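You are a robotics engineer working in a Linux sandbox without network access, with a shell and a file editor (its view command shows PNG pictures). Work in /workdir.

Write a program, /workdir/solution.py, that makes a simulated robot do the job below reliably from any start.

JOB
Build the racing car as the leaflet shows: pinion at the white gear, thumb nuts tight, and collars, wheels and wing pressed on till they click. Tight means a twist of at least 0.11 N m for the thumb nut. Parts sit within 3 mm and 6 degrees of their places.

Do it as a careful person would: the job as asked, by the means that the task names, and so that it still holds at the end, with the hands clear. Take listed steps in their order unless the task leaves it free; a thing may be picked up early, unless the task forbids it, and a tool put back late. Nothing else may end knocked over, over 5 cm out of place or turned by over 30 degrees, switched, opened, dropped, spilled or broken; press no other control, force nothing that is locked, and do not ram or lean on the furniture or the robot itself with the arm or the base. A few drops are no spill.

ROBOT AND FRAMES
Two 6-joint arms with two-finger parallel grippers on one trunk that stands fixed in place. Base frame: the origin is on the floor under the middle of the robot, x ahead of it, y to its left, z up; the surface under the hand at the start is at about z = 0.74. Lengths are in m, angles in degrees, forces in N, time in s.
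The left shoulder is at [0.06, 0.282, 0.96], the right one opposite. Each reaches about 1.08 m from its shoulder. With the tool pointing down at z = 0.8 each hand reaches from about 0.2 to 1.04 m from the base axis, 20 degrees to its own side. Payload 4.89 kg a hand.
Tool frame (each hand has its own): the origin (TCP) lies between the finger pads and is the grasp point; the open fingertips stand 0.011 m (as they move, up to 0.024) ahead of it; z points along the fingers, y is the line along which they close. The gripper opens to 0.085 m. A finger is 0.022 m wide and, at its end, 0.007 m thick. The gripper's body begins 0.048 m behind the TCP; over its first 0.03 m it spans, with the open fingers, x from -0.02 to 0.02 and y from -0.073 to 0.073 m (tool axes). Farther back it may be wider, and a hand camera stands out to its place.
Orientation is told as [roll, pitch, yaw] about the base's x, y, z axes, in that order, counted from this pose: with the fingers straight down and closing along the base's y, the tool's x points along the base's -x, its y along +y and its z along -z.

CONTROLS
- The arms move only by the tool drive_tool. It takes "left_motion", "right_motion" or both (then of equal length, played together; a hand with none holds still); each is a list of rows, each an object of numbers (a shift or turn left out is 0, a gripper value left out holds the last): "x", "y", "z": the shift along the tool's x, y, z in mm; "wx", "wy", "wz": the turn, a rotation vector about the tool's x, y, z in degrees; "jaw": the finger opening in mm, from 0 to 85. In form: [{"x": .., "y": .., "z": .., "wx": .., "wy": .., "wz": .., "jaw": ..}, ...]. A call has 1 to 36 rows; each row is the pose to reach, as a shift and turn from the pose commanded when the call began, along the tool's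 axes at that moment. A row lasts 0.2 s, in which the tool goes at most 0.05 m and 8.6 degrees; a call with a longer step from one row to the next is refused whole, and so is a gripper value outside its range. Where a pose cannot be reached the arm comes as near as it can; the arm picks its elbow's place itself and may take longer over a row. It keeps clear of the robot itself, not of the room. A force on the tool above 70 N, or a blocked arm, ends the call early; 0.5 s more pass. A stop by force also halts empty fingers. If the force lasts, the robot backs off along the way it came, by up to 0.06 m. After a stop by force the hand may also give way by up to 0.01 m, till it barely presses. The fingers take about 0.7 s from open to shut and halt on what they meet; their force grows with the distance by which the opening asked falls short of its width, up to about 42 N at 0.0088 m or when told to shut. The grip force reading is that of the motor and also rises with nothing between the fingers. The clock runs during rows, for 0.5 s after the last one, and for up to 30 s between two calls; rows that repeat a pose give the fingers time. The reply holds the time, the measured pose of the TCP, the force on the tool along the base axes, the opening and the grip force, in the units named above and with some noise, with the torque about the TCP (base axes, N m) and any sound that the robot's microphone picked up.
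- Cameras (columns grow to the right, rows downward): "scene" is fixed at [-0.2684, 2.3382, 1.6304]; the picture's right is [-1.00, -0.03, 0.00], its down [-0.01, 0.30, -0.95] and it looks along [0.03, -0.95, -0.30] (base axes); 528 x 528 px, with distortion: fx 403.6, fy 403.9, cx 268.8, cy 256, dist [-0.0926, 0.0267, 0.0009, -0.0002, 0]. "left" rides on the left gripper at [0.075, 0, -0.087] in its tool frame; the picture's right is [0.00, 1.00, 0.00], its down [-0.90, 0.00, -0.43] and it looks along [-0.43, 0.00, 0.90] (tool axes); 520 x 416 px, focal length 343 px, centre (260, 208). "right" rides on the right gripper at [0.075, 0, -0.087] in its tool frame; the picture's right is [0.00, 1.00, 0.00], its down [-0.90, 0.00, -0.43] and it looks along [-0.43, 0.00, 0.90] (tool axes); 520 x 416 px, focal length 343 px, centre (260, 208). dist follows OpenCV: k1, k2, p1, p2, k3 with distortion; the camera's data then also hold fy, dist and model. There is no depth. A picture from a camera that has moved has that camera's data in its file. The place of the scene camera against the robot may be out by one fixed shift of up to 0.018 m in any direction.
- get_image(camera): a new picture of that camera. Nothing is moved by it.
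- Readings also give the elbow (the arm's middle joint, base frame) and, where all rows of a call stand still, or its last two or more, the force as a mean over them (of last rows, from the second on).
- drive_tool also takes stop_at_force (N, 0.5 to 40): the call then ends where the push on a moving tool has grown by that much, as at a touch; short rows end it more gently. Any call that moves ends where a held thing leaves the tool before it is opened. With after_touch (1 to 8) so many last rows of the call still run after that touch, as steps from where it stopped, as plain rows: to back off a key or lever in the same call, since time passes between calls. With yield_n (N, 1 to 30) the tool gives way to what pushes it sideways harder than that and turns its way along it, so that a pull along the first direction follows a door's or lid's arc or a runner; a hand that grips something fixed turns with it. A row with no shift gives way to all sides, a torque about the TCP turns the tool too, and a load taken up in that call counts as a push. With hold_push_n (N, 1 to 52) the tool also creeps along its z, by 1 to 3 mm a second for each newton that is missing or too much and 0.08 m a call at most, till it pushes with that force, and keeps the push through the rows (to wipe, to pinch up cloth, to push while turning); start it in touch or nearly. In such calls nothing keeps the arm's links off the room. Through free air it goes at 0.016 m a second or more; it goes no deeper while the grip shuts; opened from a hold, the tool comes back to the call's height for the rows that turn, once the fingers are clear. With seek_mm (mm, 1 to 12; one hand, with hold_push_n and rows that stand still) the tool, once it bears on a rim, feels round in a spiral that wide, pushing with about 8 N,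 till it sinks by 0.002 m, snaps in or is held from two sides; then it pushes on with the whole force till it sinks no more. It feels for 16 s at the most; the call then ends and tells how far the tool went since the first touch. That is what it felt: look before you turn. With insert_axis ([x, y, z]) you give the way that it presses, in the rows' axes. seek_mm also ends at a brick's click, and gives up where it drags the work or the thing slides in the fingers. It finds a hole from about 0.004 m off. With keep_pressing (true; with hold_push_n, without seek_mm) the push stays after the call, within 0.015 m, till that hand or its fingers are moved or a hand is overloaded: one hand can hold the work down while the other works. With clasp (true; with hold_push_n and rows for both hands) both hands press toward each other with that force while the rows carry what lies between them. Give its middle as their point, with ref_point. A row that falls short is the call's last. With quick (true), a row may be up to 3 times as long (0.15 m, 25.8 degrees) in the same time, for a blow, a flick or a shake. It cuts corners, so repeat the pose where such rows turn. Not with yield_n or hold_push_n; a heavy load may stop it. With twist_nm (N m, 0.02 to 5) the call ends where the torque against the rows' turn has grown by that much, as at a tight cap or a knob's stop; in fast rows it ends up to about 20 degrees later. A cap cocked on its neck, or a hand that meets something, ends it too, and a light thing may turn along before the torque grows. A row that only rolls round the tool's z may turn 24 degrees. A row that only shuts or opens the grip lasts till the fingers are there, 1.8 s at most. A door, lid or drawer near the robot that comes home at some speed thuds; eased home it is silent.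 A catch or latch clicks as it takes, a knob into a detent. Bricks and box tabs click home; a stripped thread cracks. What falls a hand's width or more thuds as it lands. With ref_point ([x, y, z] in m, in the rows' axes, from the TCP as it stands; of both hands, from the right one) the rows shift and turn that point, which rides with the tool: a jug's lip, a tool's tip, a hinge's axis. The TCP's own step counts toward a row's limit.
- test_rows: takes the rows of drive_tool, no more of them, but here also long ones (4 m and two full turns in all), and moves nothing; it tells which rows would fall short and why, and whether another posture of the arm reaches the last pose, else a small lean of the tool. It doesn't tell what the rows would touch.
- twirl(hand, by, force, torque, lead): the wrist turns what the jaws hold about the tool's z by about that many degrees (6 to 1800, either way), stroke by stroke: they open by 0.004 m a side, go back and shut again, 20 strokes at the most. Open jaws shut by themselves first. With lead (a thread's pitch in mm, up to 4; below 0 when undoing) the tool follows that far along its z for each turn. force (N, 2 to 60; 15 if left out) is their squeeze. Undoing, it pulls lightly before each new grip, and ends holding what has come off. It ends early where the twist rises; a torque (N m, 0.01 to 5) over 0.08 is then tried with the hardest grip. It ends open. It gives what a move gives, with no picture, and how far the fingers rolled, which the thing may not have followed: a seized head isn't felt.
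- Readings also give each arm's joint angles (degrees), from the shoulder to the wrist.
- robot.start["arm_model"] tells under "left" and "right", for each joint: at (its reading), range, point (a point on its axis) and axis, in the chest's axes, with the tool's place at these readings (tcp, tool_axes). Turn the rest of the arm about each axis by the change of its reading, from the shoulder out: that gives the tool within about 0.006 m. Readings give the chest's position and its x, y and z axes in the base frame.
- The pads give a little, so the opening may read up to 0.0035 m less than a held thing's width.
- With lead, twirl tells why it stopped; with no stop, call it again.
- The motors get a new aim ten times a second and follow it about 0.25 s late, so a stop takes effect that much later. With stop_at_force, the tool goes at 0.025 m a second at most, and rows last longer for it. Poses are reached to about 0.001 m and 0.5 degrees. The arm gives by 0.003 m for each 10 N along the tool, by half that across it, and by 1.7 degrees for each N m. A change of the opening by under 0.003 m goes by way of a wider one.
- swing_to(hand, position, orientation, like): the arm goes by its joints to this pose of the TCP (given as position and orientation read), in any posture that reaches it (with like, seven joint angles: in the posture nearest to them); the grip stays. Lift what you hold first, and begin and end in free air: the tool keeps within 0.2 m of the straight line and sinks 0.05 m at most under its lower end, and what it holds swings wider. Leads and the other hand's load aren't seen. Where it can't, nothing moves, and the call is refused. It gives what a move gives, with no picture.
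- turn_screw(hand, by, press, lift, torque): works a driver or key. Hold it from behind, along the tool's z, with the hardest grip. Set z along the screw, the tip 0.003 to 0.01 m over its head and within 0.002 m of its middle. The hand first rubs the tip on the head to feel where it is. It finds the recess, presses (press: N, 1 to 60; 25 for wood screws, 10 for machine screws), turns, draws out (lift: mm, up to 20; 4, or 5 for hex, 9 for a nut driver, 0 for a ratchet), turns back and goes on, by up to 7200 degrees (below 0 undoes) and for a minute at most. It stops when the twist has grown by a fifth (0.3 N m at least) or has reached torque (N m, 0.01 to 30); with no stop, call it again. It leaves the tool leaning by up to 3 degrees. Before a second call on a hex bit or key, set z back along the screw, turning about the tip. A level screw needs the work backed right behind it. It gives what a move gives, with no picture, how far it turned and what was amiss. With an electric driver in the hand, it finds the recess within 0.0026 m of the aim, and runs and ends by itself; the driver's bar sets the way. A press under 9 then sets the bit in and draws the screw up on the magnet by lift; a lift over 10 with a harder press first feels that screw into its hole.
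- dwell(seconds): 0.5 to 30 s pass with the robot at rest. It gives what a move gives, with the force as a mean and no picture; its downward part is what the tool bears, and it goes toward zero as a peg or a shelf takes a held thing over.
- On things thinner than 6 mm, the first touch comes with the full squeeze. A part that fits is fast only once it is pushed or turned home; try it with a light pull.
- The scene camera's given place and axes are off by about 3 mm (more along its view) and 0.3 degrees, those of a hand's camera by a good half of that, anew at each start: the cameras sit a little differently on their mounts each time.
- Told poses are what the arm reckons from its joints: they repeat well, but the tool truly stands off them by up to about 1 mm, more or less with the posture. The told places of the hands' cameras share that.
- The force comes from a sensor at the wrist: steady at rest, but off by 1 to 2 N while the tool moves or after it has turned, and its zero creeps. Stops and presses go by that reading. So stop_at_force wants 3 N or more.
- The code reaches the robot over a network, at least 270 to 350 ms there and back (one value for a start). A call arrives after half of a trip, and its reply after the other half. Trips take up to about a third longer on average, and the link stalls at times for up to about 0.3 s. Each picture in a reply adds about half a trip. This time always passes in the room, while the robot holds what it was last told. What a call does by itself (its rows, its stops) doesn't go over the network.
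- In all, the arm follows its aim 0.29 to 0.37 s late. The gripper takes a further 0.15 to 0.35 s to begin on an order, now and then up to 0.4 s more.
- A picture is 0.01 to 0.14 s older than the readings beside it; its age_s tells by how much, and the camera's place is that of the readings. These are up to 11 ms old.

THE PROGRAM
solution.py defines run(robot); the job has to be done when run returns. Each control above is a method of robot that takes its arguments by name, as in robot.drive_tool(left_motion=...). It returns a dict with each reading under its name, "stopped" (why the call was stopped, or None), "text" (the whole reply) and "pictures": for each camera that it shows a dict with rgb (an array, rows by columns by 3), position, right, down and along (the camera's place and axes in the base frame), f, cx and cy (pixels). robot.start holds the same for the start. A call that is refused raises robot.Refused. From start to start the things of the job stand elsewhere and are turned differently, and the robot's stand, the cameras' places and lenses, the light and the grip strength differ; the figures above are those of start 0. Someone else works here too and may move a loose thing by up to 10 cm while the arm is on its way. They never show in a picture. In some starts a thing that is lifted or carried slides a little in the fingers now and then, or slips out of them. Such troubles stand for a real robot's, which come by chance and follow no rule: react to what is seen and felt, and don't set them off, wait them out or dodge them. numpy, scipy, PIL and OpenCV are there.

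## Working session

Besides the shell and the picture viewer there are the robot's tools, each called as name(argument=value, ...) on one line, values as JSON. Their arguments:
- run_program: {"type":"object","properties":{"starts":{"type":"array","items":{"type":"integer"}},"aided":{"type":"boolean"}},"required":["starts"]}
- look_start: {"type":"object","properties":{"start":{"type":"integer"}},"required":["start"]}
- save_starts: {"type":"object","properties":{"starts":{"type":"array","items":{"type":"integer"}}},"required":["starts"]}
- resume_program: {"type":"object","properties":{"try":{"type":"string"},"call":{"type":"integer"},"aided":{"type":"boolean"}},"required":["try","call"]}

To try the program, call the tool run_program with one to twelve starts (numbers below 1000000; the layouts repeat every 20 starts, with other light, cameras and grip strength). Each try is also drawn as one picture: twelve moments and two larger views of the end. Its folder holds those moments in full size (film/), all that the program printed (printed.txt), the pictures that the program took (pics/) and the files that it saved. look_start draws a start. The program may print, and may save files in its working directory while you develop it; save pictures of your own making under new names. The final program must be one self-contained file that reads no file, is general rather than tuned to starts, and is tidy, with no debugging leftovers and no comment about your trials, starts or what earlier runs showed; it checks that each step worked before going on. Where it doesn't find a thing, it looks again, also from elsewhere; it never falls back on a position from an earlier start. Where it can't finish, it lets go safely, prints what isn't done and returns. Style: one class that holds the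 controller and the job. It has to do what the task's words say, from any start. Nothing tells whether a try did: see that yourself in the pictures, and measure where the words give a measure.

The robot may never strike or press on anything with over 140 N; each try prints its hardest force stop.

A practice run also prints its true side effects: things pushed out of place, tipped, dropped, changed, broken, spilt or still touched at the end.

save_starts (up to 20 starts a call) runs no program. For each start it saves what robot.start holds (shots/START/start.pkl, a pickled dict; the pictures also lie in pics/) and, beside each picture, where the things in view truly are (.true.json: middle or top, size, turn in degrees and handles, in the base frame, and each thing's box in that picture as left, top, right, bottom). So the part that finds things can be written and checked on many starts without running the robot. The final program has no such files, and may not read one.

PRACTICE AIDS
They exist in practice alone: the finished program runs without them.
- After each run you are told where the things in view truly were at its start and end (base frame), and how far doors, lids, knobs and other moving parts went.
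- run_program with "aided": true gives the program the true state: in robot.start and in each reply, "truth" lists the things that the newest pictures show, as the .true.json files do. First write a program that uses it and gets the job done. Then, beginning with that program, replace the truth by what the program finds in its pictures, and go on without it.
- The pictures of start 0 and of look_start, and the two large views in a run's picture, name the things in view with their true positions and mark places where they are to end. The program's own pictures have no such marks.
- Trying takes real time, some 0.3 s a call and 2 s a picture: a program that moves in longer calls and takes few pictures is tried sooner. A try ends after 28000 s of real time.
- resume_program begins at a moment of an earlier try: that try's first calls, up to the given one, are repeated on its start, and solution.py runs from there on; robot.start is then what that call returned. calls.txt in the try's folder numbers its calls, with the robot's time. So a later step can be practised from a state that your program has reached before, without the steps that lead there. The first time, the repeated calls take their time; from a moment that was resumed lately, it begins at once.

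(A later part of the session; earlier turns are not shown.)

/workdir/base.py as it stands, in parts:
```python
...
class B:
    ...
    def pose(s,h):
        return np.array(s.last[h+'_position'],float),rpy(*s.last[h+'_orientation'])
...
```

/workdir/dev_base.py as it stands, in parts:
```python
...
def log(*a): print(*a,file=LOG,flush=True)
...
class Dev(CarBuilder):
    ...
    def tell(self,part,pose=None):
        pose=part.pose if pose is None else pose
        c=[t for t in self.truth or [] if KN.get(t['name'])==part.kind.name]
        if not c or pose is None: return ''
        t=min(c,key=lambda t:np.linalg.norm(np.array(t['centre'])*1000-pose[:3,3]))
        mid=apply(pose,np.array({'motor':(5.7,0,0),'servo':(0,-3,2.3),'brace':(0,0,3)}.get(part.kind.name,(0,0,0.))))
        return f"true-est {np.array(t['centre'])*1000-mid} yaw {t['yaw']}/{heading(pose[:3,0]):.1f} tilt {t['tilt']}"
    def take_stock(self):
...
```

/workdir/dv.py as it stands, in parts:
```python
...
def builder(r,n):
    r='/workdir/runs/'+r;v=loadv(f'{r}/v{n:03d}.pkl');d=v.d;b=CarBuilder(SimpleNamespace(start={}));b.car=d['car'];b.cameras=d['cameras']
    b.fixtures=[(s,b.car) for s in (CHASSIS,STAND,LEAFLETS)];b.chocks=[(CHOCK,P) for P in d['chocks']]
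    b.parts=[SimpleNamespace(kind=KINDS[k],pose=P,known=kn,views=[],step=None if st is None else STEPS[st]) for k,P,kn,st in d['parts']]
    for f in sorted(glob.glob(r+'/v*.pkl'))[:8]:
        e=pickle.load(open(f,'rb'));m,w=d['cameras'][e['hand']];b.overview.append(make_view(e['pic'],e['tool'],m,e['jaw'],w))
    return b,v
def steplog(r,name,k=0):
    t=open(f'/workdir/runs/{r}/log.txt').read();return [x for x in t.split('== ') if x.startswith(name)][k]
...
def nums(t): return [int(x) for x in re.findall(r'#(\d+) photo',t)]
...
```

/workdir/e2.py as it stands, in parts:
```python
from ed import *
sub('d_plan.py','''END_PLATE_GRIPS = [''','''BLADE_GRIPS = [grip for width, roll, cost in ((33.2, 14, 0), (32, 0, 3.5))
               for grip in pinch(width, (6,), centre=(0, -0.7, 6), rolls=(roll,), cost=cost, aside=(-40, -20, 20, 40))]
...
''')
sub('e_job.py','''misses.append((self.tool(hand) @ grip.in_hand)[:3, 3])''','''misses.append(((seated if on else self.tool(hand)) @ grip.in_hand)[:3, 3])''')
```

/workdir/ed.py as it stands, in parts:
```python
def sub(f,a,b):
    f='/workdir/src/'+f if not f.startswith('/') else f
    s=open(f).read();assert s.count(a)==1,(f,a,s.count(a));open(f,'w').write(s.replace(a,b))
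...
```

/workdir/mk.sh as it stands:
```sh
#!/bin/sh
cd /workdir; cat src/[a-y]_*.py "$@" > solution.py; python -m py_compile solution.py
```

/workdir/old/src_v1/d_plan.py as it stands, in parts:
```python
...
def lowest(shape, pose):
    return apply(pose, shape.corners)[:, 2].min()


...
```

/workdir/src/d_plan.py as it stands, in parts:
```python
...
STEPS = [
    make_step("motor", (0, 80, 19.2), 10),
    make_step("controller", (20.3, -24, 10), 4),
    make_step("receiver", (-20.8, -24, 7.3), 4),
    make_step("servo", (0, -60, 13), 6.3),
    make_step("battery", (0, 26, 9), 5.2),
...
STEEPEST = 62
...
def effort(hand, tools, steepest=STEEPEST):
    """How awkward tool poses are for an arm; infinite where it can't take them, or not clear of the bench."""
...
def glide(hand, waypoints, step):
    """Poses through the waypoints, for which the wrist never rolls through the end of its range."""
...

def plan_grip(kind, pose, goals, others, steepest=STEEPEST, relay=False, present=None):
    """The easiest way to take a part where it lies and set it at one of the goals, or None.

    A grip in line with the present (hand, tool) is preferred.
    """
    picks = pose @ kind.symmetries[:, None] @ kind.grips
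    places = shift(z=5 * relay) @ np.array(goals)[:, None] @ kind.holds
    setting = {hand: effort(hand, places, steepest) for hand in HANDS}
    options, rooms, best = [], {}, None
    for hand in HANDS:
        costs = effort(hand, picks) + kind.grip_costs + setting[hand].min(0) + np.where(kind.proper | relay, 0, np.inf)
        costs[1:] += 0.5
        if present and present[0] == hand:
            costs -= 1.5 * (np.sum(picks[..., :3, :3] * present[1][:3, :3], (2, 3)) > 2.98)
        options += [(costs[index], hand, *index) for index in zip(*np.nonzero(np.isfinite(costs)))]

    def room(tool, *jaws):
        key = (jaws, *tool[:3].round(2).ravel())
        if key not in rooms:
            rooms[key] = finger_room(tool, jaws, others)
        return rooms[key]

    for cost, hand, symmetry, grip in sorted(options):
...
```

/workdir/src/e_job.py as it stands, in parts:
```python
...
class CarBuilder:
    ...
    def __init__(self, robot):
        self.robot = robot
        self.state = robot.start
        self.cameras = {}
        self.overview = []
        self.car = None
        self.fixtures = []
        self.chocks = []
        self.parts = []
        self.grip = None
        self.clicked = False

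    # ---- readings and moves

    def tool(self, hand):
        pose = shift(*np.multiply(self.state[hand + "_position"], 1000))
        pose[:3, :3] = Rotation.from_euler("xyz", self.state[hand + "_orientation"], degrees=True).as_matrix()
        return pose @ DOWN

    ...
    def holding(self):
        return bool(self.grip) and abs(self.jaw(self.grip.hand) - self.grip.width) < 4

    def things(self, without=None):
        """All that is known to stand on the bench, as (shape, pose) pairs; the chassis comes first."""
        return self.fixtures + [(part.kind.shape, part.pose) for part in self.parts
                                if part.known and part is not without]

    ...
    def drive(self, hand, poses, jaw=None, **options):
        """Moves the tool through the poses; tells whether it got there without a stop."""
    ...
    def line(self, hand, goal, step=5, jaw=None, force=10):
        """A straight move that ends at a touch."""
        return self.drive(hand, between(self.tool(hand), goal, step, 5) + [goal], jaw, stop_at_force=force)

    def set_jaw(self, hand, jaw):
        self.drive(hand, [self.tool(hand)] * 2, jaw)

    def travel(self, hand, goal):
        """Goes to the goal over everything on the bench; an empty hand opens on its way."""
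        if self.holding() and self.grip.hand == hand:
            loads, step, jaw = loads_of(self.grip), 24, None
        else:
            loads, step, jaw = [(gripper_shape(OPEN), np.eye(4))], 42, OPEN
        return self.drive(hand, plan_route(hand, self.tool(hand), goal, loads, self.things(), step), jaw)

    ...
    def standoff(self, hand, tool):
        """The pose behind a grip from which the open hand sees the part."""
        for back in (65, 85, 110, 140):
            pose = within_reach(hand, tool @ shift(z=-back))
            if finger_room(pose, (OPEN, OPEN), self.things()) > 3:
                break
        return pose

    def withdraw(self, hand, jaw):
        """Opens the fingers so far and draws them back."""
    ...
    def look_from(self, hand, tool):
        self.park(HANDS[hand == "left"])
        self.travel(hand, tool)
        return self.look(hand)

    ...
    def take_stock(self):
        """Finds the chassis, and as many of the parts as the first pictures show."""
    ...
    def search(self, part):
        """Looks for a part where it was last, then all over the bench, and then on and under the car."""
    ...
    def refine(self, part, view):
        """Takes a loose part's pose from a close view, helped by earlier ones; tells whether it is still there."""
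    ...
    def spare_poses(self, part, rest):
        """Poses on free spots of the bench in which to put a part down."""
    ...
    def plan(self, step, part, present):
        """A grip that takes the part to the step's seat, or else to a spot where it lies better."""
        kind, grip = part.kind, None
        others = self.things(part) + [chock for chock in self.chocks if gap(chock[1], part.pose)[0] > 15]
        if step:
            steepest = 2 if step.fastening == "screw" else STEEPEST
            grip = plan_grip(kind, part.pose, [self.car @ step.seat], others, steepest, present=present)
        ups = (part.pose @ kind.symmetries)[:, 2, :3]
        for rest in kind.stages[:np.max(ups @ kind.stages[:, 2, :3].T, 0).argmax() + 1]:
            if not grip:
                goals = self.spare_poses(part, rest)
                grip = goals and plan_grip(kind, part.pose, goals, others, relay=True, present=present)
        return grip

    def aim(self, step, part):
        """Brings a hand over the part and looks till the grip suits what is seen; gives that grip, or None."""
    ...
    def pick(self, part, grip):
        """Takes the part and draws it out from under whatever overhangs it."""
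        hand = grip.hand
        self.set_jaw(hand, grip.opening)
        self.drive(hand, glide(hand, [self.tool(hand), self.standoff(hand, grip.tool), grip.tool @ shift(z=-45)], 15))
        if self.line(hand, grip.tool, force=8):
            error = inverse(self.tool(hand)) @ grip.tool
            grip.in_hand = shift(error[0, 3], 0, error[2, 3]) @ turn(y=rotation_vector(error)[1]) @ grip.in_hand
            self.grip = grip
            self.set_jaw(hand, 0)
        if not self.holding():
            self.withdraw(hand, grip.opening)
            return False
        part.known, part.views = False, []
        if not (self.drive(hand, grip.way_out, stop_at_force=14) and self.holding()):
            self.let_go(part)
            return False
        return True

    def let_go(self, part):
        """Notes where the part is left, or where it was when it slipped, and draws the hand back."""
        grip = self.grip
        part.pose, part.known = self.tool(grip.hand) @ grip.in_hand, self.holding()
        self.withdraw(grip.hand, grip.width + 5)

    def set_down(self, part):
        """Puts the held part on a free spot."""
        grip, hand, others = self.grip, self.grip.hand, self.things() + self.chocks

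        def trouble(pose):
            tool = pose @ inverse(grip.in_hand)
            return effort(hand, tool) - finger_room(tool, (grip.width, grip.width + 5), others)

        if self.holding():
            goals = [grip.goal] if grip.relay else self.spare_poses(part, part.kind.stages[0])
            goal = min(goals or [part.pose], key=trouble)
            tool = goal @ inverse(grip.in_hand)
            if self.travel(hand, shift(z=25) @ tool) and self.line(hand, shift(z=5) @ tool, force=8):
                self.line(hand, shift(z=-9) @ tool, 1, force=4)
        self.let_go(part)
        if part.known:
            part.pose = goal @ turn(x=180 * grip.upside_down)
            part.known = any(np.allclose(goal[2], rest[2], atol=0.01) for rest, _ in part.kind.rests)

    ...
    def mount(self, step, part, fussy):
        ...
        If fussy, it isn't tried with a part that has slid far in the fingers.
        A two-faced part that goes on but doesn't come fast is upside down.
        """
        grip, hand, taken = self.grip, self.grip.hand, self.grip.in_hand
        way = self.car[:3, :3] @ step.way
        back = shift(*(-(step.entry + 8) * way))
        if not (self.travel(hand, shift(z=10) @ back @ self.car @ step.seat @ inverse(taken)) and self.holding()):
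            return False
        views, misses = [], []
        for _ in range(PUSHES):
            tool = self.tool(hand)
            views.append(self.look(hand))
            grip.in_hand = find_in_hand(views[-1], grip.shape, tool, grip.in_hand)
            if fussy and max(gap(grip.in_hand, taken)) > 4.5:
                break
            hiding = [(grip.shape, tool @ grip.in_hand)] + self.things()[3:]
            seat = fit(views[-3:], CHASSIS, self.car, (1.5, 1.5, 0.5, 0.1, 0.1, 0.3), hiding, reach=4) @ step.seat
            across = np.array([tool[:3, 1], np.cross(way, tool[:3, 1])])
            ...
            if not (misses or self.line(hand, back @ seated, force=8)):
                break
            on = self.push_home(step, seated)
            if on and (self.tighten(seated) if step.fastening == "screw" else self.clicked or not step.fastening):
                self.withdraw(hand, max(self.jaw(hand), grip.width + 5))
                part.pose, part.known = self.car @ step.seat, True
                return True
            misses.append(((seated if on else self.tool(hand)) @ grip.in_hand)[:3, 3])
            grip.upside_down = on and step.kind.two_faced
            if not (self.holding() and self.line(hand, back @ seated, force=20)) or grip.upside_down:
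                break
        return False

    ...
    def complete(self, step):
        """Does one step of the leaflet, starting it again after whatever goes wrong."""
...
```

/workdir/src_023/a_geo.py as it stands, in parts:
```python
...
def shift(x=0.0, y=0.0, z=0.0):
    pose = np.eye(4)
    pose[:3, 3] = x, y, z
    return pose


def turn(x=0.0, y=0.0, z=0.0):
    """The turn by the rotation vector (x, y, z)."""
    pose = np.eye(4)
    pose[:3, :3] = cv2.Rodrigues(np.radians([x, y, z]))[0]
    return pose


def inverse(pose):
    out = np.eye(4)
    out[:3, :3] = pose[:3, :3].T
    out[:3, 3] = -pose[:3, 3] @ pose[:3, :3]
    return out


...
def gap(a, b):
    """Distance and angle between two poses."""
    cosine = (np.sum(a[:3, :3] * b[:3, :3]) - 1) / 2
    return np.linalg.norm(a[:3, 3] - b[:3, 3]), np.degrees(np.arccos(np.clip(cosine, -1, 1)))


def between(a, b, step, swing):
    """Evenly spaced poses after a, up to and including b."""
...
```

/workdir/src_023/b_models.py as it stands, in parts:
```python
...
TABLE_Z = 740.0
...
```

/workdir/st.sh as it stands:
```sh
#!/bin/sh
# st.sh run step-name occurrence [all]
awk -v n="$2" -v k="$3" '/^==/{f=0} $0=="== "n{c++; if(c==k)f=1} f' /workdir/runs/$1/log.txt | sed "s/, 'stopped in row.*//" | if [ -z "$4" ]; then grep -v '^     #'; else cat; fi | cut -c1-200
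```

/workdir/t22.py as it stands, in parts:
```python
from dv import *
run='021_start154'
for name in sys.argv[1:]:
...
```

```bash
cd /workdir; for s in 188 189 190 191 192; do echo "#### $s"; ./st.sh 024_start$s collar 1 | grep -v 'find_in_hand\|find_askew' | sed 's/cam .*//; s/true-est//' | cut -c1-130 | head -34; done
```

```text
#### 188
== collar
   refine True [  0.4   0.   -0.   -0.    0.  -42.7] 0.72  [ 0.2 -0.5 -0.2] yaw -148.0/42.7 tilt 0
   grip right cost 28.3 w 14 slant 30 relay True 
  !! relay
   refine True [ -2.8   0.   -2.    2.2  -0.  180. ] 0.55  [0.2 0.  0.1] yaw -109.0/1.4 tilt 90
   refine True [   0.2    0.     1.4    1.    -0.  -180. ] 0.61  [ 0.1 -1.3  0.1] yaw -109.0/-177.9 tilt 90
   grip left cost 19.0 w 14 slant 30 relay True 
  !! relay
  !! pick-failed
   refine False [0. 0. 0. 0. 0. 0.] 0.00  [-47.9 -35.3   0.1] yaw -111.0/-177.9 tilt 90
  !! gone
  !! search
   found [ 121.3 -231.3  -21.1  -18.2 -117.8  117.8]  [ 1.4 -0.1  0.1] yaw -111.0/72.4 tilt 90
   refine True [  0.   -0.   -1.3   4.6  -0.  179.9] 0.62  [0.2 0.2 0.1] yaw -111.0/-110.5 tilt 90
   grip right cost 16.5 w 14 slant 45 relay False 
   push at [ 0.4 -0.3 -0.3]  [ 0.8 -0.6 10.8] yaw 94.0/-89.9 tilt 3
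   pushed True off [-0.8  1.2 -1.9]
  !! regrip
   refine True [ 0.4  1.9  0.  -0.  -0.  89.3] 0.68  [-0.1  0.4 -0.2] yaw 93.0/-179.3 tilt 0
   grip right cost 28.5 w 14 slant 30 relay True 
  !! relay
   refine True [ 0.1  0.  -1.6 -0.  -1.8 -0. ] 0.64  [0.1 0.6 0.1] yaw -1.0/178.2 tilt 90
   grip right cost 16.0 w 14 slant 52 relay False 
   push at [ 0.3 -0.6 -0.3]  [ 1.8 -0.  10. ] yaw -59.0/-89.8 tilt 179
   pushed False off [-0.4  0.1 12.6]
  !! jam
  !! search
   found [  21.6 -120.3   19.5    2.    -5.2  147.5]  [ 0.3 -0.7  0.5] yaw -76.0/57.6 tilt 180
   refine True [-0.2 -0.   0.  -0.   0.  -0.2] 0.46  [ 0.4 -0.6  0.5] yaw -76.0/57.4 tilt 180
   grip right cost 6.6 w 14 slant 4 relay False 
   push at [ 0.2  0.6 -0.1]  [-0.5 -0.3  9.7] yaw -58.0/-90.1 tilt 176
   pushed True off [-0.4 -0.1 -2.8]
  !! regrip
   refine True [   0.    -0.3    0.     0.     0.  -113.9] 0.62  [ 0.8 -1.2 -0.2] yaw -13.0/68.9 tilt 180
#### 189
== collar
   refine True [   0.6   -0.2   -0.    -0.     0.  -168.8] 0.71  [ 0.7  0.1 -0.2] yaw 128.0/168.8 tilt 0
   grip right cost 28.0 w 14 slant 30 relay True 
  !! relay
   refine True [  -1.     0.    -1.7    1.8   -0.  -180. ] 0.58  [1.  0.7 0.1] yaw 179.0/-1.2 tilt 90
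   refine True [  0.7   0.    1.2  -2.1   0.  180. ] 0.67  [ 0.3 -0.5  0.1] yaw 179.0/-179.8 tilt 90
   grip left cost 18.4 w 14 slant 33 relay True 
  !! relay
   refine True [  2.3   0.9   0.    0.   -0.  -69.7] 0.68  [ 0.3 -0.1 -0.2] yaw -150.0/110.3 tilt 180
   grip right cost 3.5 w 14 slant 0 relay False 
   push at [ 1.1  0.  -0.2]  [-0.5  2.5 10.4] yaw -95.0/-89.9 tilt 179
   pushed True off [-0.2 -0.3 -2.3]
  !! regrip
   refine True [ 0.2  0.2  0.  -0.   0.   0. ] 0.70  [ 1.3 -0.  -0.2] yaw -140.0/-135.0 tilt 180
   grip right cost 28.0 w 14 slant 30 relay True 
  !! relay
  !! DROP
  !! search
   found [ 148.1 -233.6  -20.8   38.4  103.6  103.6]  [1.  0.3 0.1] yaw -130.0/49.2 tilt 90
   refine True [ 0.9  0.  -0.7  0.   0.9  0. ] 0.61  [ 1.  -0.8  0.1] yaw -130.0/50.2 tilt 90
   grip right cost 14.5 w 14 slant 52 relay False 
   push at [ 0.8  0.2 -0.2]  [ 0.2 -0.1 10.9] yaw -138.0/-90.0 tilt 179
   pushed True off [ 0.1 -0.7 -2.5]
  !! regrip
  !! DROP
  !! search
   found [  33.2 -195.9  -23.5    0.    -0.    90.1]  [ 0.2 -0.6 -0.2] yaw -9.0/0.0 tilt 0
   refine True [-0.5 -0.6 -0.  -0.   0.   0. ] 0.65  [ 0.7  0.  -0.2] yaw -9.0/0.0 tilt 0
   grip right cost 2.7 w 14 slant 0 relay False 
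  !! pick-failed
   refine False [0. 0. 0. 0. 0. 0.] 0.00  [94.7 11.  -0.2] yaw -42.0/0.0 tilt 0
  !! gone
  !! search
   found [  24.1 -102.   -23.5    0.    -0.    90.1]  [ 0.2  1.4 -0.2] yaw -42.0/-0.0 tilt 0
#### 190
== collar
   refine True [   0.1   -0.1    0.     0.    -0.  -126.5] 0.62  [ 0.8  0.5 -0.2] yaw 8.0/126.5 tilt 0
   grip left cost 28.3 w 14 slant 30 relay True 
  !! relay
   refine True [-0.5 -0.  -0.9  0.   0.6 -0. ] 0.47  [0.5 0.1 0.1] yaw 1.0/0.6 tilt 90
   grip right cost 19.7 w 14 slant 45 relay False 
   push at [ 0.2  0.  -0.1]  [-1.5  0.6 11.5] yaw 64.0/-90.0 tilt 176
   pushed True off [-0.1 -0.3 -2.2]
  !! regrip
   refine True [-0.8  1.2  0.  -0.   0.  47. ] 0.52  [ 0.2  0.2 -0.2] yaw 63.0/-137.0 tilt 180
   grip right cost 28.9 w 14 slant 30 relay True 
  !! relay
   refine True [ 3.3 -0.  -0.7 -0.   0.8 -0. ] 0.43  [-0.9  0.2  0.1] yaw -134.0/45.8 tilt 90
   grip right cost 17.2 w 14 slant 30 relay True 
  !! relay
   refine True [-0.1  2.  -0.   0.   0.  57.6] 0.56  [-0.1 -0.  -0.2] yaw 1.0/-122.4 tilt 0
   grip right cost 3.0 w 14 slant 0 relay False 
   push at [-0.5 -0.1 -0.1]  [ 1.8 -1.2  9.8] yaw 34.0/-90.3 tilt 0
   pushed True off [ 0.4  0.6 -2.6]
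  !! regrip
   refine True [ -0.   -0.6   0.   -0.    0.  101.3] 0.51  [-0.6 -0.  -0.2] yaw 33.0/168.7 tilt 0
   grip right cost 28.4 w 14 slant 30 relay True 
  !! relay
   refine True [-0.1 -0.  -2.1  0.  -0.4 -0. ] 0.46  [-0.1  0.1  0.1] yaw 0.0/179.6 tilt 90
   grip right cost 20.1 w 14 slant 45 relay False 
   push at [ 0.2  0.3 -0. ]  [-0.6 -1.1 10.6] yaw 0.0/-89.8 tilt 175
   pushed True off [ 0.  -0.3 -1.9]
  !! regrip
   refine True [   0.4    0.4    0.    -0.    -0.  -129.3] 0.51  [ 0.4  0.4 -0.2] yaw -1.0/39.3 tilt 180
   grip right cost 28.5 w 14 slant 30 relay True 
  !! relay
   refine True [-0.7 -0.  -1.5  0.  -0.5  0. ] 0.46  [-0.7  0.5  0.1] yaw -1.0/179.5 tilt 90
   refine True [ 0.7 -0.   0.8  0.  -0.9 -0. ] 0.68  [-0.  -0.2  0.1] yaw -1.0/178.6 tilt 90
   grip left cost 17.8 w 14 slant 38 relay True 
#### 191
== collar
   refine True [  0.9  -0.7  -0.    0.   -0.  131.1] 0.64  [-0.4 -0.  -0.2] yaw 163.0/-131.1 tilt 0
   grip right cost 27.9 w 14 slant 30 relay True 
  !! relay
   refine True [-3.  -0.   1.2  0.  -1.2  0. ] 0.61  [ 1.  -2.2  0.1] yaw -1.0/178.8 tilt 90
   grip left cost 19.6 w 14 slant 33 relay True 
  !! relay
  !! DROP
  !! pick-failed
   refine True [-10.3  -0.   -5.4   0.   -7.1   0. ] 0.58  [-0.2 -0.6  0.1] yaw -9.0/171.7 tilt 90
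   grip left cost 21.1 w 14 slant 33 relay True 
  !! relay
  !! pick-failed
   refine True [-0.  -0.   0.2  0.  -0.5  0. ] 0.59  [-0.3 -0.7  0.1] yaw -9.0/171.2 tilt 90
   grip left cost 21.2 w 14 slant 33 relay True 
  !! relay
  !! pick-failed
   refine True [ 0.3 -0.   0.1  0.   0.2 -0. ] 0.58  [-0.  -0.9  0.1] yaw -9.0/171.4 tilt 90
   grip left cost 21.1 w 14 slant 33 relay True 
  !! relay
  !! pick-failed
   refine True [-0.1 -0.  -0.2  0.   0.8 -0. ] 0.59  [-0.1 -0.7  0.1] yaw -9.0/172.2 tilt 90
   grip left cost 21.1 w 14 slant 33 relay True 
  !! relay
  !! pick-failed
   refine True [-0.1 -0.   0.1  0.   0.3 -0. ] 0.57  [-0.3 -0.7  0.1] yaw -9.0/172.5 tilt 90
   grip left cost 21.0 w 14 slant 33 relay True 
  !! relay
  !! pick-failed
   refine True [ 0.  -0.  -0.5  0.  -0.5  0. ] 0.62  [-0.2 -0.3  0.1] yaw -9.0/172.0 tilt 90
   grip left cost 20.9 w 14 slant 33 relay True 
  !! relay
  !! pick-failed
   refine True [-0.2 -0.   0.2  0.  -0.5  0. ] 0.57  [-0.4 -0.5  0.1] yaw -9.0/171.5 tilt 90
#### 192
== collar
   refine True [-0.   0.4 -0.  -0.   0.   0.1] 0.60  [ 0.7 -0.  -0.2] yaw -158.0/-0.1 tilt 0
   grip left cost 28.3 w 14 slant 30 relay True 
  !! relay
   refine True [ 0.8  0.  -1.3  0.  -3.3  0. ] 0.66  [ 0.2 -0.3  0.1] yaw -2.0/-3.3 tilt 90
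   grip left cost 16.1 w 14 slant 52 relay False 
   push at [ 0.7  0.1 -0.2]  [ 0.1  1.7 10.9] yaw 121.0/-89.8 tilt 178
   pushed True off [-0.7 -0.  -2.3]
  !! regrip
   refine True [-0.   1.9  0.  -0.   0.  40.3] 0.72 
   grip left cost 29.1 w 14 slant 30 relay True 
  !! relay
   refine True [  -0.3   -0.    -1.     2.5    0.  -180. ] 0.42  [1.3 0.  0.1] yaw 179.0/178.4 tilt 90
   grip right cost 15.0 w 14 slant 15 relay True 
  !! relay
   refine True [-0.2 -0.  -1.   0.  -0.5  0. ] 0.67  [-0.6  0.1  0.1] yaw 135.0/-45.5 tilt 90
   grip left cost 16.5 w 14 slant 52 relay False 
   push at [ 0.   0.2 -0.1]  [ 1.2  0.7 10.3] yaw -125.0/-90.4 tilt 0
   pushed True off [ 0.   0.1 -1.9]
   sits True [-0.2  0.7  0.4  1.3 -0.5  0. ] 0.68  [ 1.1 -0.   0.1] yaw -125.0/-90.0 tilt 0
```

```bash
cd /workdir && for s in 188 190 192; do echo "#### $s"; ./st.sh 024_start$s collar 1 all | sed -n '/push at/,/pushed/{p;/pushed/{n;p}}' | sed 's/^ *//; s/drive //' | cut -c1-150 | head -48; done
```

```text
#### 188
push at [ 0.4 -0.3 -0.3] true-est [ 0.8 -0.6 10.8] yaw 94.0/-89.9 tilt 3
#163 t=570.4 r 3 [8] p=[  32.4 -138.1   62.1] F=[0.1 0.5 0.1] w=13.7 
#164 t=575.0 r 23 [3] p=[  31.4 -137.6   44.4] F=[ 1.5  0.5 -0.7] w=13.7 {'stopped': 'touch row 19'
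#165 t=577.4 r 7 [3] p=[  31.2 -137.5   39.1] F=[ 0.8 -0.1  1.2] w=13.7 
#166 t=579.1 r 4 [12] p=[  31.4 -137.8   37. ] F=[0.5 0.  1.2] w=13.7 
#167 t=580.6 r 3 [12] p=[  31.9 -137.6   35.8] F=[-2.1 -0.2  1.6] w=13.7 
#168 t=582.1 r 3 [12] p=[  31.  -137.2   36.1] F=[-0.1 -1.   0.8] w=13.7 
pushed True off [-0.8  1.2 -1.9]
#169 t=584.7 r 8 [20] p=[  31.6 -137.2   67.5] F=[-0.1  0.3 -0.1] w=13.7 
push at [ 0.3 -0.6 -0.3] true-est [ 1.8 -0.  10. ] yaw -59.0/-89.8 tilt 179
#199 t=657.6 r 3 [8] p=[  30.5 -136.6   65.7] F=[0.1 0.1 0.5] w=12.9 
#200 t=661.7 r 24 [3] p=[  30.1 -136.5   53.8] F=[ 0.1 -0.7  0.8] w=0.0 {'stopped': 'touch row 17'
pushed False off [-0.4  0.1 12.6]
!! jam
push at [ 0.2  0.6 -0.1] true-est [-0.5 -0.3  9.7] yaw -58.0/-90.1 tilt 176
#226 t=725.0 r 3 [8] p=[  22.  -121.6   66.8] F=[ 0.3  0.4 -0.4] w=13.7 
#227 t=730.8 r 24 [3] p=[  22.4 -120.7   42.1] F=[-0.2  0.1  0.4] w=13.7 
#228 t=732.3 r 3 [12] p=[  22.1 -121.5   41.5] F=[1.5 0.  1.2] w=13.7 
#229 t=733.9 r 3 [12] p=[  22.9 -121.8   40.3] F=[ 0.2 -0.3  1.2] w=13.7 
#230 t=735.4 r 3 [12] p=[  21.9 -121.5   39.2] F=[-0.5 -0.6  1.1] w=13.7 
pushed True off [-0.4 -0.1 -2.8]
#231 t=738.0 r 8 [20] p=[  22.7 -121.5   72.1] F=[ 0.2 -0.3 -0.5] w=13.7 
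push at [ 0.3 -0.2 -0.3] true-est [-0.1  0.1 10.3] yaw 43.0/-89.8 tilt 1
#261 t=812.5 r 3 [8] p=[  22.4 -140.3   62.6] F=[ 0.4  0.3 -0.5] w=14.1 
#262 t=818.3 r 24 [3] p=[  21.9 -139.8   37.5] F=[-0.7 -0.4  1.3] w=14.1 
#263 t=819.7 r 2 [12] p=[  22.  -139.8   36.8] F=[0.  0.3 1.3] w=14.1 
#264 t=821.3 r 3 [12] p=[  22.6 -140.3   36. ] F=[-0.2  0.4  0.8] w=14.1 
#265 t=822.8 r 3 [12] p=[  22.1 -139.4   35.6] F=[-1.5 -0.5  1.2] w=14.1 
pushed True off [-0.2  0.4 -2. ]
#266 t=825.4 r 8 [20] p=[  22.4 -139.1   67.3] F=[-0.3 -0.3  0. ] w=14.1 
#### 190
push at [ 0.2  0.  -0.1] true-est [-1.5  0.6 11.5] yaw 64.0/-90.0 tilt 176
#132 t=526.3 r 3 [8] p=[  31.4 -137.8   62.5] F=[-0.3 -0.1 -0.3] w=13.5 
#133 t=532.0 r 23 [3] p=[  31.4 -137.6   38.7] F=[-0.2  0.6  1.6] w=13.5 
#134 t=533.7 r 3 [12] p=[  31.3 -138.2   37.5] F=[2.1 0.1 1. ] w=13.5 
#135 t=535.3 r 3 [12] p=[  31.3 -138.2   36.5] F=[ 0.  -0.2  1.3] w=13.5 
#136 t=536.8 r 2 [12] p=[  31.2 -138.3   36. ] F=[0.4 0.6 1.1] w=13.5 
pushed True off [-0.1 -0.3 -2.2]
#137 t=539.4 r 8 [20] p=[  31.  -137.6   67.8] F=[ 0.   0.4 -0.8] w=13.5 
push at [-0.5 -0.1 -0.1] true-est [ 1.8 -1.2  9.8] yaw 34.0/-90.3 tilt 0
#181 t=647.9 r 3 [8] p=[  21.2 -121.    66.4] F=[-0.2  0.4 -0.3] w=13.5 
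#182 t=653.8 r 24 [3] p=[  21.8 -121.8   41.9] F=[-0.3  0.   1.1] w=13.5 
#183 t=655.4 r 3 [12] p=[  21.8 -121.7   41.2] F=[-0.1  0.1  1.3] w=13.5 
#184 t=657.0 r 3 [12] p=[  20.7 -121.9   40.5] F=[-0.2 -1.2  1.2] w=13.5 
#185 t=658.7 r 3 [12] p=[  21.8 -121.    39.1] F=[-1.1 -0.2  1. ] w=13.5 
pushed True off [ 0.4  0.6 -2.6]
#186 t=661.3 r 8 [20] p=[  21.7 -121.8   71. ] F=[0.7 0.6 0.2] w=13.5 
push at [ 0.2  0.3 -0. ] true-est [-0.6 -1.1 10.6] yaw 0.0/-89.8 tilt 175
#216 t=738.4 r 3 [8] p=[  31.4 -137.4   63.3] F=[ 0.2 -0.3  0.1] w=13.5 
#217 t=744.1 r 23 [3] p=[  31.3 -137.4   40.1] F=[-0.7 -0.1  1.8] w=13.5 
#218 t=745.9 r 4 [12] p=[  31.2 -137.6   37.5] F=[-0.1  0.3  0.8] w=13.5 
#219 t=747.4 r 2 [12] p=[  31.2 -137.8   37.2] F=[0.  0.1 1. ] w=13.5 
#220 t=748.8 r 2 [12] p=[  31.2 -137.8   37.1] F=[0.1 0.  0.8] w=13.5 
pushed True off [ 0.  -0.3 -1.9]
#221 t=751.5 r 8 [20] p=[  31.1 -137.1   68.3] F=[-0.1  0.3 -0.4] w=13.5 
#### 192
push at [ 0.7  0.1 -0.2] true-est [ 0.1  1.7 10.9] yaw 121.0/-89.8 tilt 178
#194 t=680.5 l 3 [8] p=[  14.6 -136.1   63.7] F=[ 0.3 -0.2 -0.2] w=13.6 
#195 t=686.1 l 23 [3] p=[  14.9 -135.6   40.1] F=[0.  0.1 1.1] w=13.6 
#196 t=687.6 l 3 [12] p=[  14.7 -135.8   38.2] F=[ 2.2 -0.2  0.7] w=13.6 
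#197 t=689.0 l 2 [12] p=[  14.8 -136.2   37.6] F=[ 3.1 -0.7  1.3] w=13.6 
#198 t=690.4 l 2 [12] p=[  13.9 -136.    37.1] F=[ 0.8 -1.6  1.3] w=13.6 
pushed True off [-0.7 -0.  -2.3]
#199 t=693.0 l 8 [20] p=[  14.6 -136.3   69.1] F=[ 0.6  0.1 -0.9] w=13.6 
push at [ 0.   0.2 -0.1] true-est [ 1.2  0.7 10.3] yaw -125.0/-90.4 tilt 0
#244 t=804.5 l 3 [8] p=[  13.9 -135.9   65. ] F=[-0.2 -0.4  0.4] w=13.2 
#245 t=810.1 l 23 [3] p=[  13.9 -135.6   41.7] F=[-0.5  0.   1. ] w=13.2 
#246 t=811.9 l 4 [12] p=[  13.8 -135.9   40. ] F=[0.3 0.2 1.1] w=13.2 
#247 t=813.4 l 3 [12] p=[  13.6 -136.    39.2] F=[-0.2 -0.3  1.3] w=13.2 
#248 t=815.0 l 3 [12] p=[  14.  -135.5   38.9] F=[-2.1 -0.4  1.4] w=13.2 {'heard': 'snap'}
pushed True off [ 0.   0.1 -1.9]
#249 t=816.8 l 2  p=[  13.9 -135.6   38.4] F=[-0.3 -0.5  1.3] w=19.2 
```

```bash
cd /workdir && for r in runs/018_* runs/02[13]_*; do b=$(basename $r); for k in 1 2; do echo "$b $(./st.sh $b collar $k all | awk '/snap|pop/{match($0,/p=[^w]*/); printf "%s", substr($0,RSTART,RLENGTH)} /pushed/{$1="";printf "%s; ", $0} ')"; done; done | sed 's/_start//; s/  */ /g' | cut -c1-170
```

```text
018140 p=[ 22.7 -121.2 42.5] F=[-0.2 -0.6 2.2] True off [0.1 0.3 0.4]; 
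018140 p=[ -20.4 -121.5 42.1] F=[1.4 0.1 2.2] True off [0.2 0.4 0.2]; 
018141 p=[ 21.1 -121.7 42.3] F=[-0.2 0.8 0.5] True off [-0.2 0.4 0.1]; 
018141 p=[ -22.7 -121.8 42. ] F=[1. 0.4 1. ] True off [ 0.1 -0.2 0.3]; 
018142 p=[ 23.2 -121.7 42.5] F=[-0.4 0.4 1.8] True off [-0.1 0. 0.8]; 
018142 p=[ -21.2 -121.6 41.8] F=[0.6 0.3 1.8] True off [-0. -0.2 0.7]; 
018146 p=[ 22.3 -121.4 42. ] F=[-0.5 0. 3.1] True off [-0.1 0.1 0.4]; 
018146 p=[ -22. -122. 42.7] F=[-0.9 0.2 1.6] True off [0.1 0.1 0.7]; 
018147 p=[ 22.6 -120.9 42.1] F=[ 1.2 -0.9 1.8] True off [0.2 0.4 0.3]; 
018147 p=[ -21.1 -121.9 41.6] F=[0.6 0.1 1.9] True off [-0.2 0.3 0.5]; 
018151 p=[ 22.2 -122.6 42.6] F=[-0.5 0.4 2.3] True off [ 0.4 -0.5 0.7]; 
018151 p=[ -22.3 -122.1 42.6] F=[ 0.1 -0.5 2.2] True off [-0. -0.3 0.5]; 
018152 p=[ 22.4 -121. 43.5] F=[ 0.8 -0.2 1.3] True off [-0.1 0.2 1.2]; 
018152 p=[ -20.9 -121.3 42.8] F=[0.8 0.1 1.9] True off [0.6 0.2 0.4]; 
018154 False off [-0.1 0.1 -2.7]; False off [-0.3 -0. -3.5]; p=[ 21.8 -122.6 70.9] F=[ 1.1 -0.1 -2.7] False off [-0. -0.5 -4.3]; False off [ 0.3 -0.1 -3.4]; False off [-0
018154 p=[ -22.2 -122.8 42.4] F=[ 0. -0.8 0.1] True off [ 0.1 -0.1 0.7]; 
018156 p=[ 21.4 -121.1 42.4] F=[-0.2 0.6 2.6] True off [-0.3 -0.1 0.1]; 
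018156 p=[ -22.4 -121. 41.7] F=[0. 0. 0.2] True off [0.1 0.2 0.3]; 
018157 p=[ 20.5 -122.6 42.7] F=[-1.6 0.8 2.2] True off [-0.5 -0.3 1.2]; 
018157 p=[ -22.5 -121.8 42.1] F=[0.4 0.1 2. ] True off [-0.4 -0.1 0.9]; 
021154 p=[ 22. -122.1 42.1] F=[ 0. -0.5 1.2] True off [-0.2 -0.1 0.7]; 
021154 p=[ -21.9 -122.1 41.6] F=[-0.6 0.2 2.6] True off [ 0.4 -0. 0.2]; 
021163 p=[ 21.2 -121. 42.3] F=[1.1 0.4 0.9] True off [0.3 0.4 0.2]; 
021163 p=[ -23. -122.9 40.7] F=[-3. -0.2 2.9] True off [-0.4 -0.5 -1.1]; 
021164 p=[ 21.2 -121.3 41.9] F=[ 0.5 -0.1 2.3] True off [-0.2 0.3 0.5]; 
021164 p=[ -23.4 -122.2 42. ] F=[ 0.4 -1.2 1.4] True off [-0.2 0.1 0.7]; 
021165 p=[ 21.2 -122.6 41.9] F=[0.3 0.4 1.2] True off [-0.5 0.1 0.2]; 
021165 p=[ -21.8 -122.2 40.6] F=[0. 0.2 2.4] True off [ 0.1 0. -1.1]; 
021168 p=[ 21.2 -122.9 40.9] F=[-1.5 -1.1 2.7] True off [-0.3 -0.3 -1. ]; 
021168 p=[ -23.1 -122. 42.4] F=[-0.2 0.9 1.1] True off [0.4 0.4 1.2]; 
021169 p=[ 21.2 -122.3 41. ] F=[1.1 0.7 2.6] True off [-0.3 0.1 -0.5]; 
021169 p=[ -22.7 -123.1 42.6] F=[ 0.5 -1.1 1.3] True off [-0.2 0.2 0.9]; 
021170 p=[ 20.6 -121.6 41.2] F=[-2. -1. 3.6] True off [-0.2 0.1 -0.6]; 
021170 p=[ -23. -121.3 42.8] F=[0.7 0.5 1.4] True off [-0. 0.3 0.5]; 
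021173 p=[ 21.2 -122.2 40.3] F=[2.3 0.4 1.7] True off [-0.4 -0.1 -0.6]; 
021173 p=[ -21. -120.6 42.2] F=[ 1.5 -0.4 0.6] True off [0.7 0.2 0.1]; 
021175 p=[ 21.5 -122.9 42.7] F=[0.5 0.4 1.4] True off [-0.1 -0.4 1.1]; 
021175 p=[ -22.6 -122.3 43.3] F=[0. 0. 0.6] True off [ 0.2 -0.1 1.3]; 
021178 p=[ 20.6 -122. 42.3] F=[ 0.4 -0.1 0.9] True off [-0.2 0.5 0.3]; 
021178 p=[ -23.4 -121.6 42.1] F=[0.3 0.2 0.8] True off [-0.2 0.1 0.8]; 
023174 p=[ 20.8 -122.3 41.4] F=[ 0. -1.8 2.7] True off [-0.5 -0. -0.8]; 
023174 p=[ -23.7 -120.7 40.6] F=[ 1.2 -3.1 1.8] True off [-0.6 1. -1.4]; 
023176 p=[ 21.6 -121.3 41.7] F=[-1.2 -0.5 1.1] True off [ 0.2 -0. 0.4]; 
023176 p=[ -22.6 -121.7 41.9] F=[-0.5 -1.1 2.3] True off [-0.3 0.3 0.4]; 
023177 p=[ 22.4 -121.7 40.8] F=[-1.4 0.4 2.9] True off [ 0.2 0.2 -0.6]; 
023177 p=[ -21.3 -122.3 42.5] F=[1.4 0.4 0. ] True off [0.1 0.1 0.4]; 
023180 p=[ 22. -120.9 42.6] F=[0. 0. 1.5] True off [0.3 0.2 1.4]; 
023180 p=[ -21.9 -122.3 40.8] F=[ 0.1 -0.3 2.8] True off [-0.1 0. -1.2]; 
023181 p=[ 22.7 -121.9 42.1] F=[ 0. -0.3 1.2] True off [0.5 0.2 0.8]; 
023181 p=[ -21.2 -120.9 42.2] F=[ 0.4 -0.6 1.5] True off [ 0.3 -0. 0.8]; 
023182 p=[ 22.7 -121. 42.5] F=[0. 0.1 1.2] True off [0.1 0.8 0.8]; 
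023182 p=[ -22.4 -121.1 41. ] F=[-1.2 -0.8 2.4] True off [-0.9 0.3 -0.8]; 
023183 p=[ 21.7 -121.2 42. ] F=[1.2 0.4 0.8] True off [0.2 0.2 0.1]; 
023183 p=[ -22. -121.8 42. ] F=[ 1.6 -0.4 0.2] True off [0.2 0.3 0.2]; 
023184 p=[ 20.8 -122.3 42.5] F=[-1. 0.1 0.8] True off [-0.4 -0.1 0.7]; 
023184 p=[ -22.4 -123.8 42.4] F=[-1. -0.4 -0.6] True off [ 0. -0.7 1. ]; 
023185 p=[ 23.8 -121.6 41.5] F=[-0.2 -0.3 2.2] True off [ 0.5 -0.2 -0.8]; 
023185 p=[ -21.4 -121.9 42.7] F=[ 0.7 -0.2 -0.6] True off [ 0.4 -0.3 0.6]; 
023187 p=[ 21.2 -121.9 40.3] F=[1. 0.2 2.1] True off [-0.2 -0.3 -1.1]; 
023187 p=[ -23.2 -121.6 41.5] F=[ 0.9 -0.2 2.3] True off [-0.1 0.1 -0.5]; 
```

```bash
cd /workdir && ./st.sh 024_start191 collar 1 all | sed 's/^ *//; s/drive //' | cut -c1-170 | sed -n '9,50p'; grep -A6 '== tumble' runs/024_start191/log.txt | grep -v '^     #' | head -20 | cut -c1-150
```

```text
#178 t=631.2 r 3  p=[ 181.1 -204.2   37.5] F=[-1.1  0.7  1.6] w=28.5 
#179 t=634.2 r 10 [8] p=[ 179.4 -181.7   -0.8] F=[-0.3 -0.5  0. ] w=28.5 
#180 t=635.9 r 2  p=[ 179.4 -181.7   -0.8] F=[-0.3 -0.5 -0.1] w=13.6 
#181 t=638.0 r 6 [14] p=[ 178.9 -181.9   20.5] F=[ 0.4  0.8 -0.8] w=13.6 
#182 t=643.4 r 22  p=[ 107.8 -160.3   16.3] F=[ 1.4 -2.2 -0.2] w=13.6 
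#183 t=645.4 r 5 [8] p=[ 107.  -160.3   -2.7] F=[ 0.  -0.2 -0.1] w=13.6 
#184 t=647.6 r 16 [4] p=[ 106.9 -160.2   -6.6] F=[ 0.2 -0.3  0.3] w=13.6 {'stopped': 'touch row 7 '
#185 t=649.3 r 2  p=[ 106.9 -160.3   -6.6] F=[ 0.2 -0.1 -0.3] w=19.2 
#186 t=651.5 r 6 [10] p=[ 128.4 -159.8    6.1] F=[-0.1  0.5  0. ] w=19.2 
#187 t=653.0 r 3  p=[ 163.2 -160.5   26.1] F=[ 0.5  0.1 -0.2] w=19.2 
#188 t=658.1 r 18  p=[ 430.2 -293.4  272.1] F=[-0.3  3.1 -0.4] w=85.1 
#189 t=662.5 l 17  p=[  38.2 -180.7   54.7] F=[0.5 1.7 1.4] w=85.1 
#190 photo left
refine True [-3.  -0.   1.2  0.  -1.2  0. ] 0.61 true-est [ 1.  -2.2  0.1] yaw -1.0/178.8 tilt 90
grip left cost 19.6 w 14 slant 33 relay True cam [-0.5  0.   0.9] [ 0.   0.  26.1]
!! relay
#191 t=665.9 l 2  p=[  39.1 -180.6   54.7] F=[0.4 1.9 1.7] w=28.0 
#192 t=667.5 l 3  p=[  46.8 -172.4   38.6] F=[0.2 2.2 1.9] w=28.0 
#193 t=670.6 l 11 [8] p=[  69.6 -162.5    2.3] F=[-0.7  0.3  2.5] w=28.0 
!! DROP
#194 t=672.5 l 2  p=[  69.4 -162.9    1.9] F=[-0.1  0.   0.8] w=0.0 {'stopped': 'stopped in row 2 (left hand): the held thing left the tool; the commanded pose is now the
#195 t=674.2 l 2  p=[  69.4 -162.7    2.4] F=[ 1.2 -0.3  1.3] w=27.5 
#196 t=676.4 l 6 [10] p=[  57.  -168.5   22.9] F=[-0.2 -0.2 -0.5] w=28.0 
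#197 t=678.0 l 3  p=[  35.9 -177.4   56.2] F=[ 0.1 -0.6 -0.3] w=28.0 
!! pick-failed
#198 t=680.3 l 4  p=[  37.7 -176.4   55.1] F=[-0.5 -0.5 -0.4] w=85.1 
#199 photo left
refine True [-10.3  -0.   -5.4   0.   -7.1   0. ] 0.58 true-est [-0.2 -0.6  0.1] yaw -9.0/171.7 tilt 90
grip left cost 21.1 w 14 slant 33 relay True cam [-0.4 -0.3  0.9] [ 0.   0.  26.1]
!! relay
#200 t=683.6 l 2  p=[  37.7 -176.4   55. ] F=[-0.8 -0.6 -0.2] w=28.5 
#201 t=685.3 l 4  p=[  50.9 -157.8   38.7] F=[-0.2  0.3  0.2] w=28.5 
#202 t=688.5 l 11 [8] p=[  74.6 -150.8    2.3] F=[-0.3 -0.5  0.7] w=28.5 {'stopped': 'touch row 11'
#203 t=689.9 l 2  p=[  74.3 -150.7    2.3] F=[-0.3  0.4  0.4] w=28.5 
#204 t=692.2 l 7 [10] p=[  60.5 -154.7   22.6] F=[ 0.2 -0.3 -0.5] w=28.5 
#205 t=693.8 l 3  p=[  40.6 -160.7   56.8] F=[ 0.4 -0.1 -0.3] w=28.5 
!! pick-failed
#206 t=696.7 l 4  p=[  40.4 -160.    55.4] F=[-0.2 -0.3 -0.2] w=85.1 
#207 photo left
refine True [-0.  -0.   0.2  0.  -0.5  0. ] 0.59 true-est [-0.3 -0.7  0.1] yaw -9.0/171.2 tilt 90
grip left cost 21.2 w 14 slant 33 relay True cam [0.4 0.3 0.9] [ 0.   0.  26.1]
!! relay
== tumble battery
   no tumble
== battery
   refine True [ 0.5 -0.1 -0.   0.   0.   0.1] 0.82 true-est [-0.2  0.1 -0. ] yaw -110.0/70.3 tilt 0
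   grip right cost 5.9 w 47 slant 0 relay False cam [-1.  0. -0.] [-33.    0.   19.8]
--
== tumble brace
   no tumble
== brace
   refine True [   0.3   -0.7   -0.    -0.    -0.  -179.9] 0.68 true-est [0.1 0.3 0.4] yaw -24.0/-23.9 tilt 0
   grip right cost 5.0 w 16 slant 0 relay False cam [-1.  0. -0.] [ 0.   0.  23.3]
--
== tumble nut
== nut
   refine True [-0.3  0.   0.  -0.  -0.  -0. ] 0.56 true-est [ 0.8  0.4 -0.1] yaw -25.0/0.0 tilt 0
   grip right cost 27.4 w 17 slant 30 relay True cam [0.  0.9 0.5] [ 0.   0.  24.8]
  !! relay
--
== tumble bumper
   no tumble
```

```bash
cd /workdir && cat > e3.py <<'EOF'
from ed import *
sub('d_plan.py','''def plan_grip(kind, pose, goals, others, steepest=STEEPEST, relay=False, present=None):''','''def plan_grip(kind, pose, goals, others, present, failed, steepest=STEEPEST, relay=False):''')
sub('d_plan.py','''    A grip in line with the present (hand, tool) is preferred.
''','''    A grip in line with the present (hand, tool) is preferred, and tool poses that have failed are avoided.
''')
sub('d_plan.py','''        options += [(costs[index], hand, *index)''','''        for tool in failed:
            costs += 8 * ((np.linalg.norm(picks[..., :3, 3] - tool[:3, 3], axis=2) < 4)
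                          & (np.abs(picks[..., :3, 1] @ tool[:3, 1]) > 0.98))
        options += [(costs[index], hand, *index)''')
sub('e_job.py','''others, steepest, present=present)''','''others, present, self.failed_grips, steepest)''')
sub('e_job.py','''others, relay=True, present=present)''','''others, present, self.failed_grips, relay=True)''')
sub('e_job.py','''        self.grip = None
        self.clicked = False
''','''        self.grip = None
        self.failed_grips = []
        self.clicked = False
''')
sub('e_job.py','''        if self.line(hand, grip.tool, force=8):
''','''        if self.line(hand, grip.tool, force=8) or gap(self.tool(hand), grip.tool)[0] < 2:
''')
sub('e_job.py','''        if not self.holding():
            self.withdraw(hand, grip.opening)
            return False
        part.known, part.views = False, []
        if not (self.drive(hand, grip.way_out, stop_at_force=14) and self.holding()):
            self.let_go(part)
            return False
        return True
''','''        if self.holding():
            part.known, part.views = False, []
            if self.drive(hand, grip.way_out, stop_at_force=14) and self.holding():
                return True
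            self.let_go(part)
        else:
            self.withdraw(hand, grip.opening)
        self.failed_grips.append(grip.tool)
        return False
''')
sub('e_job.py','''        views, misses = [], []
''','''        views, misses, loose = [], [], 0
''')
sub('e_job.py','''            grip.upside_down = on and step.kind.two_faced
            if not (self.holding() and self.line(hand, back @ seated, force=20)) or grip.upside_down:
''','''            loose += on
            grip.upside_down = step.kind.two_faced and loose > 1
            if not (self.holding() and self.line(hand, back @ seated, force=20)) or grip.upside_down or loose > 3:
''')
EOF
python e3.py
cat > dev_flip.py <<'EOF'

class Flip(Dev):
    def call(self,c,**a):
        if self.state['time_s']>2300: raise RuntimeError('cap')
        super().call(c,**a)
    def tumble(self,part,angle):
        rest=shift(z=TABLE_Z-lowest(part.kind.shape,turn(x=angle)))@turn(x=angle)
        for _ in range(2):
            g=plan_grip(part.kind,part.pose,self.spare_poses(part,rest),self.things(part)+self.chocks,None,[],relay=True)
            if not g: log('   no tumble');return False
            if _==0: self.refine(part,self.look_from(g.hand,self.standoff(g.hand,g.tool)))
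        self.look_from(g.hand,self.standoff(g.hand,g.tool))
        if self.pick(part,g): self.set_down(part);return self.search(part)
    def build(self):
        self.take_stock();rng=np.random.default_rng(int(self.car[0,3]*100))
        for i in (0,4,5,8,9,15):
            st=STEPS[i];seat=self.car@st.seat
            part=min((p for p in self.parts if p.kind is st.kind and p.known),key=lambda p:gap(p.pose,seat)[0])
            log('== tumble',st.kind.name)
            if i in (6,9): part.pose=part.pose@turn(x=180)
            elif i in (4,5,8):
                for a in (76,135)[:1+int(rng.integers(2))]:
                    if not self.tumble(part,a): break
                print('tumbled',st.kind.name,self.tell(part)[-8:])
            if not self.complete(st): break
def run(robot):
    try: Flip(robot).build()
    except Exception: print(traceback.format_exc()[-500:])
ATTEMPTS=12
EOF
./mk.sh dev_base.py dev_flip.py
cat > t25.py <<'EOF'
from dv import *
run='021_start154'
for name in ('battery','brace','bumper'):
  i=[s.kind.name for s in STEPS].index(name)
  n=nums(steplog(run,name))[0];b,v=builder(run,n);part=b.parts[i]
  for angle in (50,60,70,76,90):
    rest=shift(z=TABLE_Z-lowest(part.kind.shape,turn(x=angle)))@turn(x=angle)
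    g=plan_grip(part.kind,part.pose,b.spare_poses(part,rest),b.things(part)+b.chocks,None,[],relay=True)
    print(name,angle,g and g.cost)
EOF
python t25.py
```

```text
battery 50 6.987244071240456
battery 60 7.892385820576192
battery 70 None
battery 76 None
battery 90 None
brace 50 7.4220685304722585
brace 60 None
brace 70 None
brace 76 None
brace 90 None
bumper 50 6.813183303746472
bumper 60 9.362947337144956
bumper 70 None
bumper 76 None
bumper 90 None
```

```bash
cd /workdir && cat > dev_flip.py <<'EOF'

class Flip(Dev):
    def call(self,c,**a):
        if self.state['time_s']>2300: raise RuntimeError('cap')
        super().call(c,**a)
    def tumble(self,st,part,angle):
        rest=shift(z=TABLE_Z+95)@turn(x=angle)
        g=self.aim(st,part)
        if not (g and self.pick(part,g)): return
        tools=[p@inverse(g.in_hand) for p in self.spare_poses(part,rest)]
        T=min(tools,key=lambda T:effort(g.hand,T,120))
        if not np.isfinite(effort(g.hand,T,120)): log('no tumble');self.set_down(part);return
        self.travel(g.hand,T);self.set_jaw(g.hand,g.width+25)
        self.drive(g.hand,between(T,T@shift(z=-50),25,5))
        self.drive(g.hand,glide(g.hand,[self.tool(g.hand),shift(*T[:3,3])@g.tool@shift(*(inverse(g.tool)[:3,3]))],24))
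        part.pose,part.known,self.grip=T@g.in_hand,False,None
        self.search(part)
    def build(self):
        self.take_stock();rng=np.random.default_rng(int(self.car[0,3]*100))
        for i in (0,4,5,8,9,15):
            st=STEPS[i];seat=self.car@st.seat
            part=min((p for p in self.parts if p.kind is st.kind and p.known),key=lambda p:gap(p.pose,seat)[0])
            log('== tumble',st.kind.name)
            if i in (6,9): part.pose=part.pose@turn(x=180)
            elif i in (4,5,8):
                self.tumble(st,part,float(rng.choice([75,88])))
                print('tumbled',st.kind.name,self.tell(part)[-8:])
            if not self.complete(st): break
def run(robot):
    try: Flip(robot).build()
    except Exception: print(traceback.format_exc()[-500:])
ATTEMPTS=12
EOF
./mk.sh dev_base.py dev_flip.py
```

```text
(no output)
```

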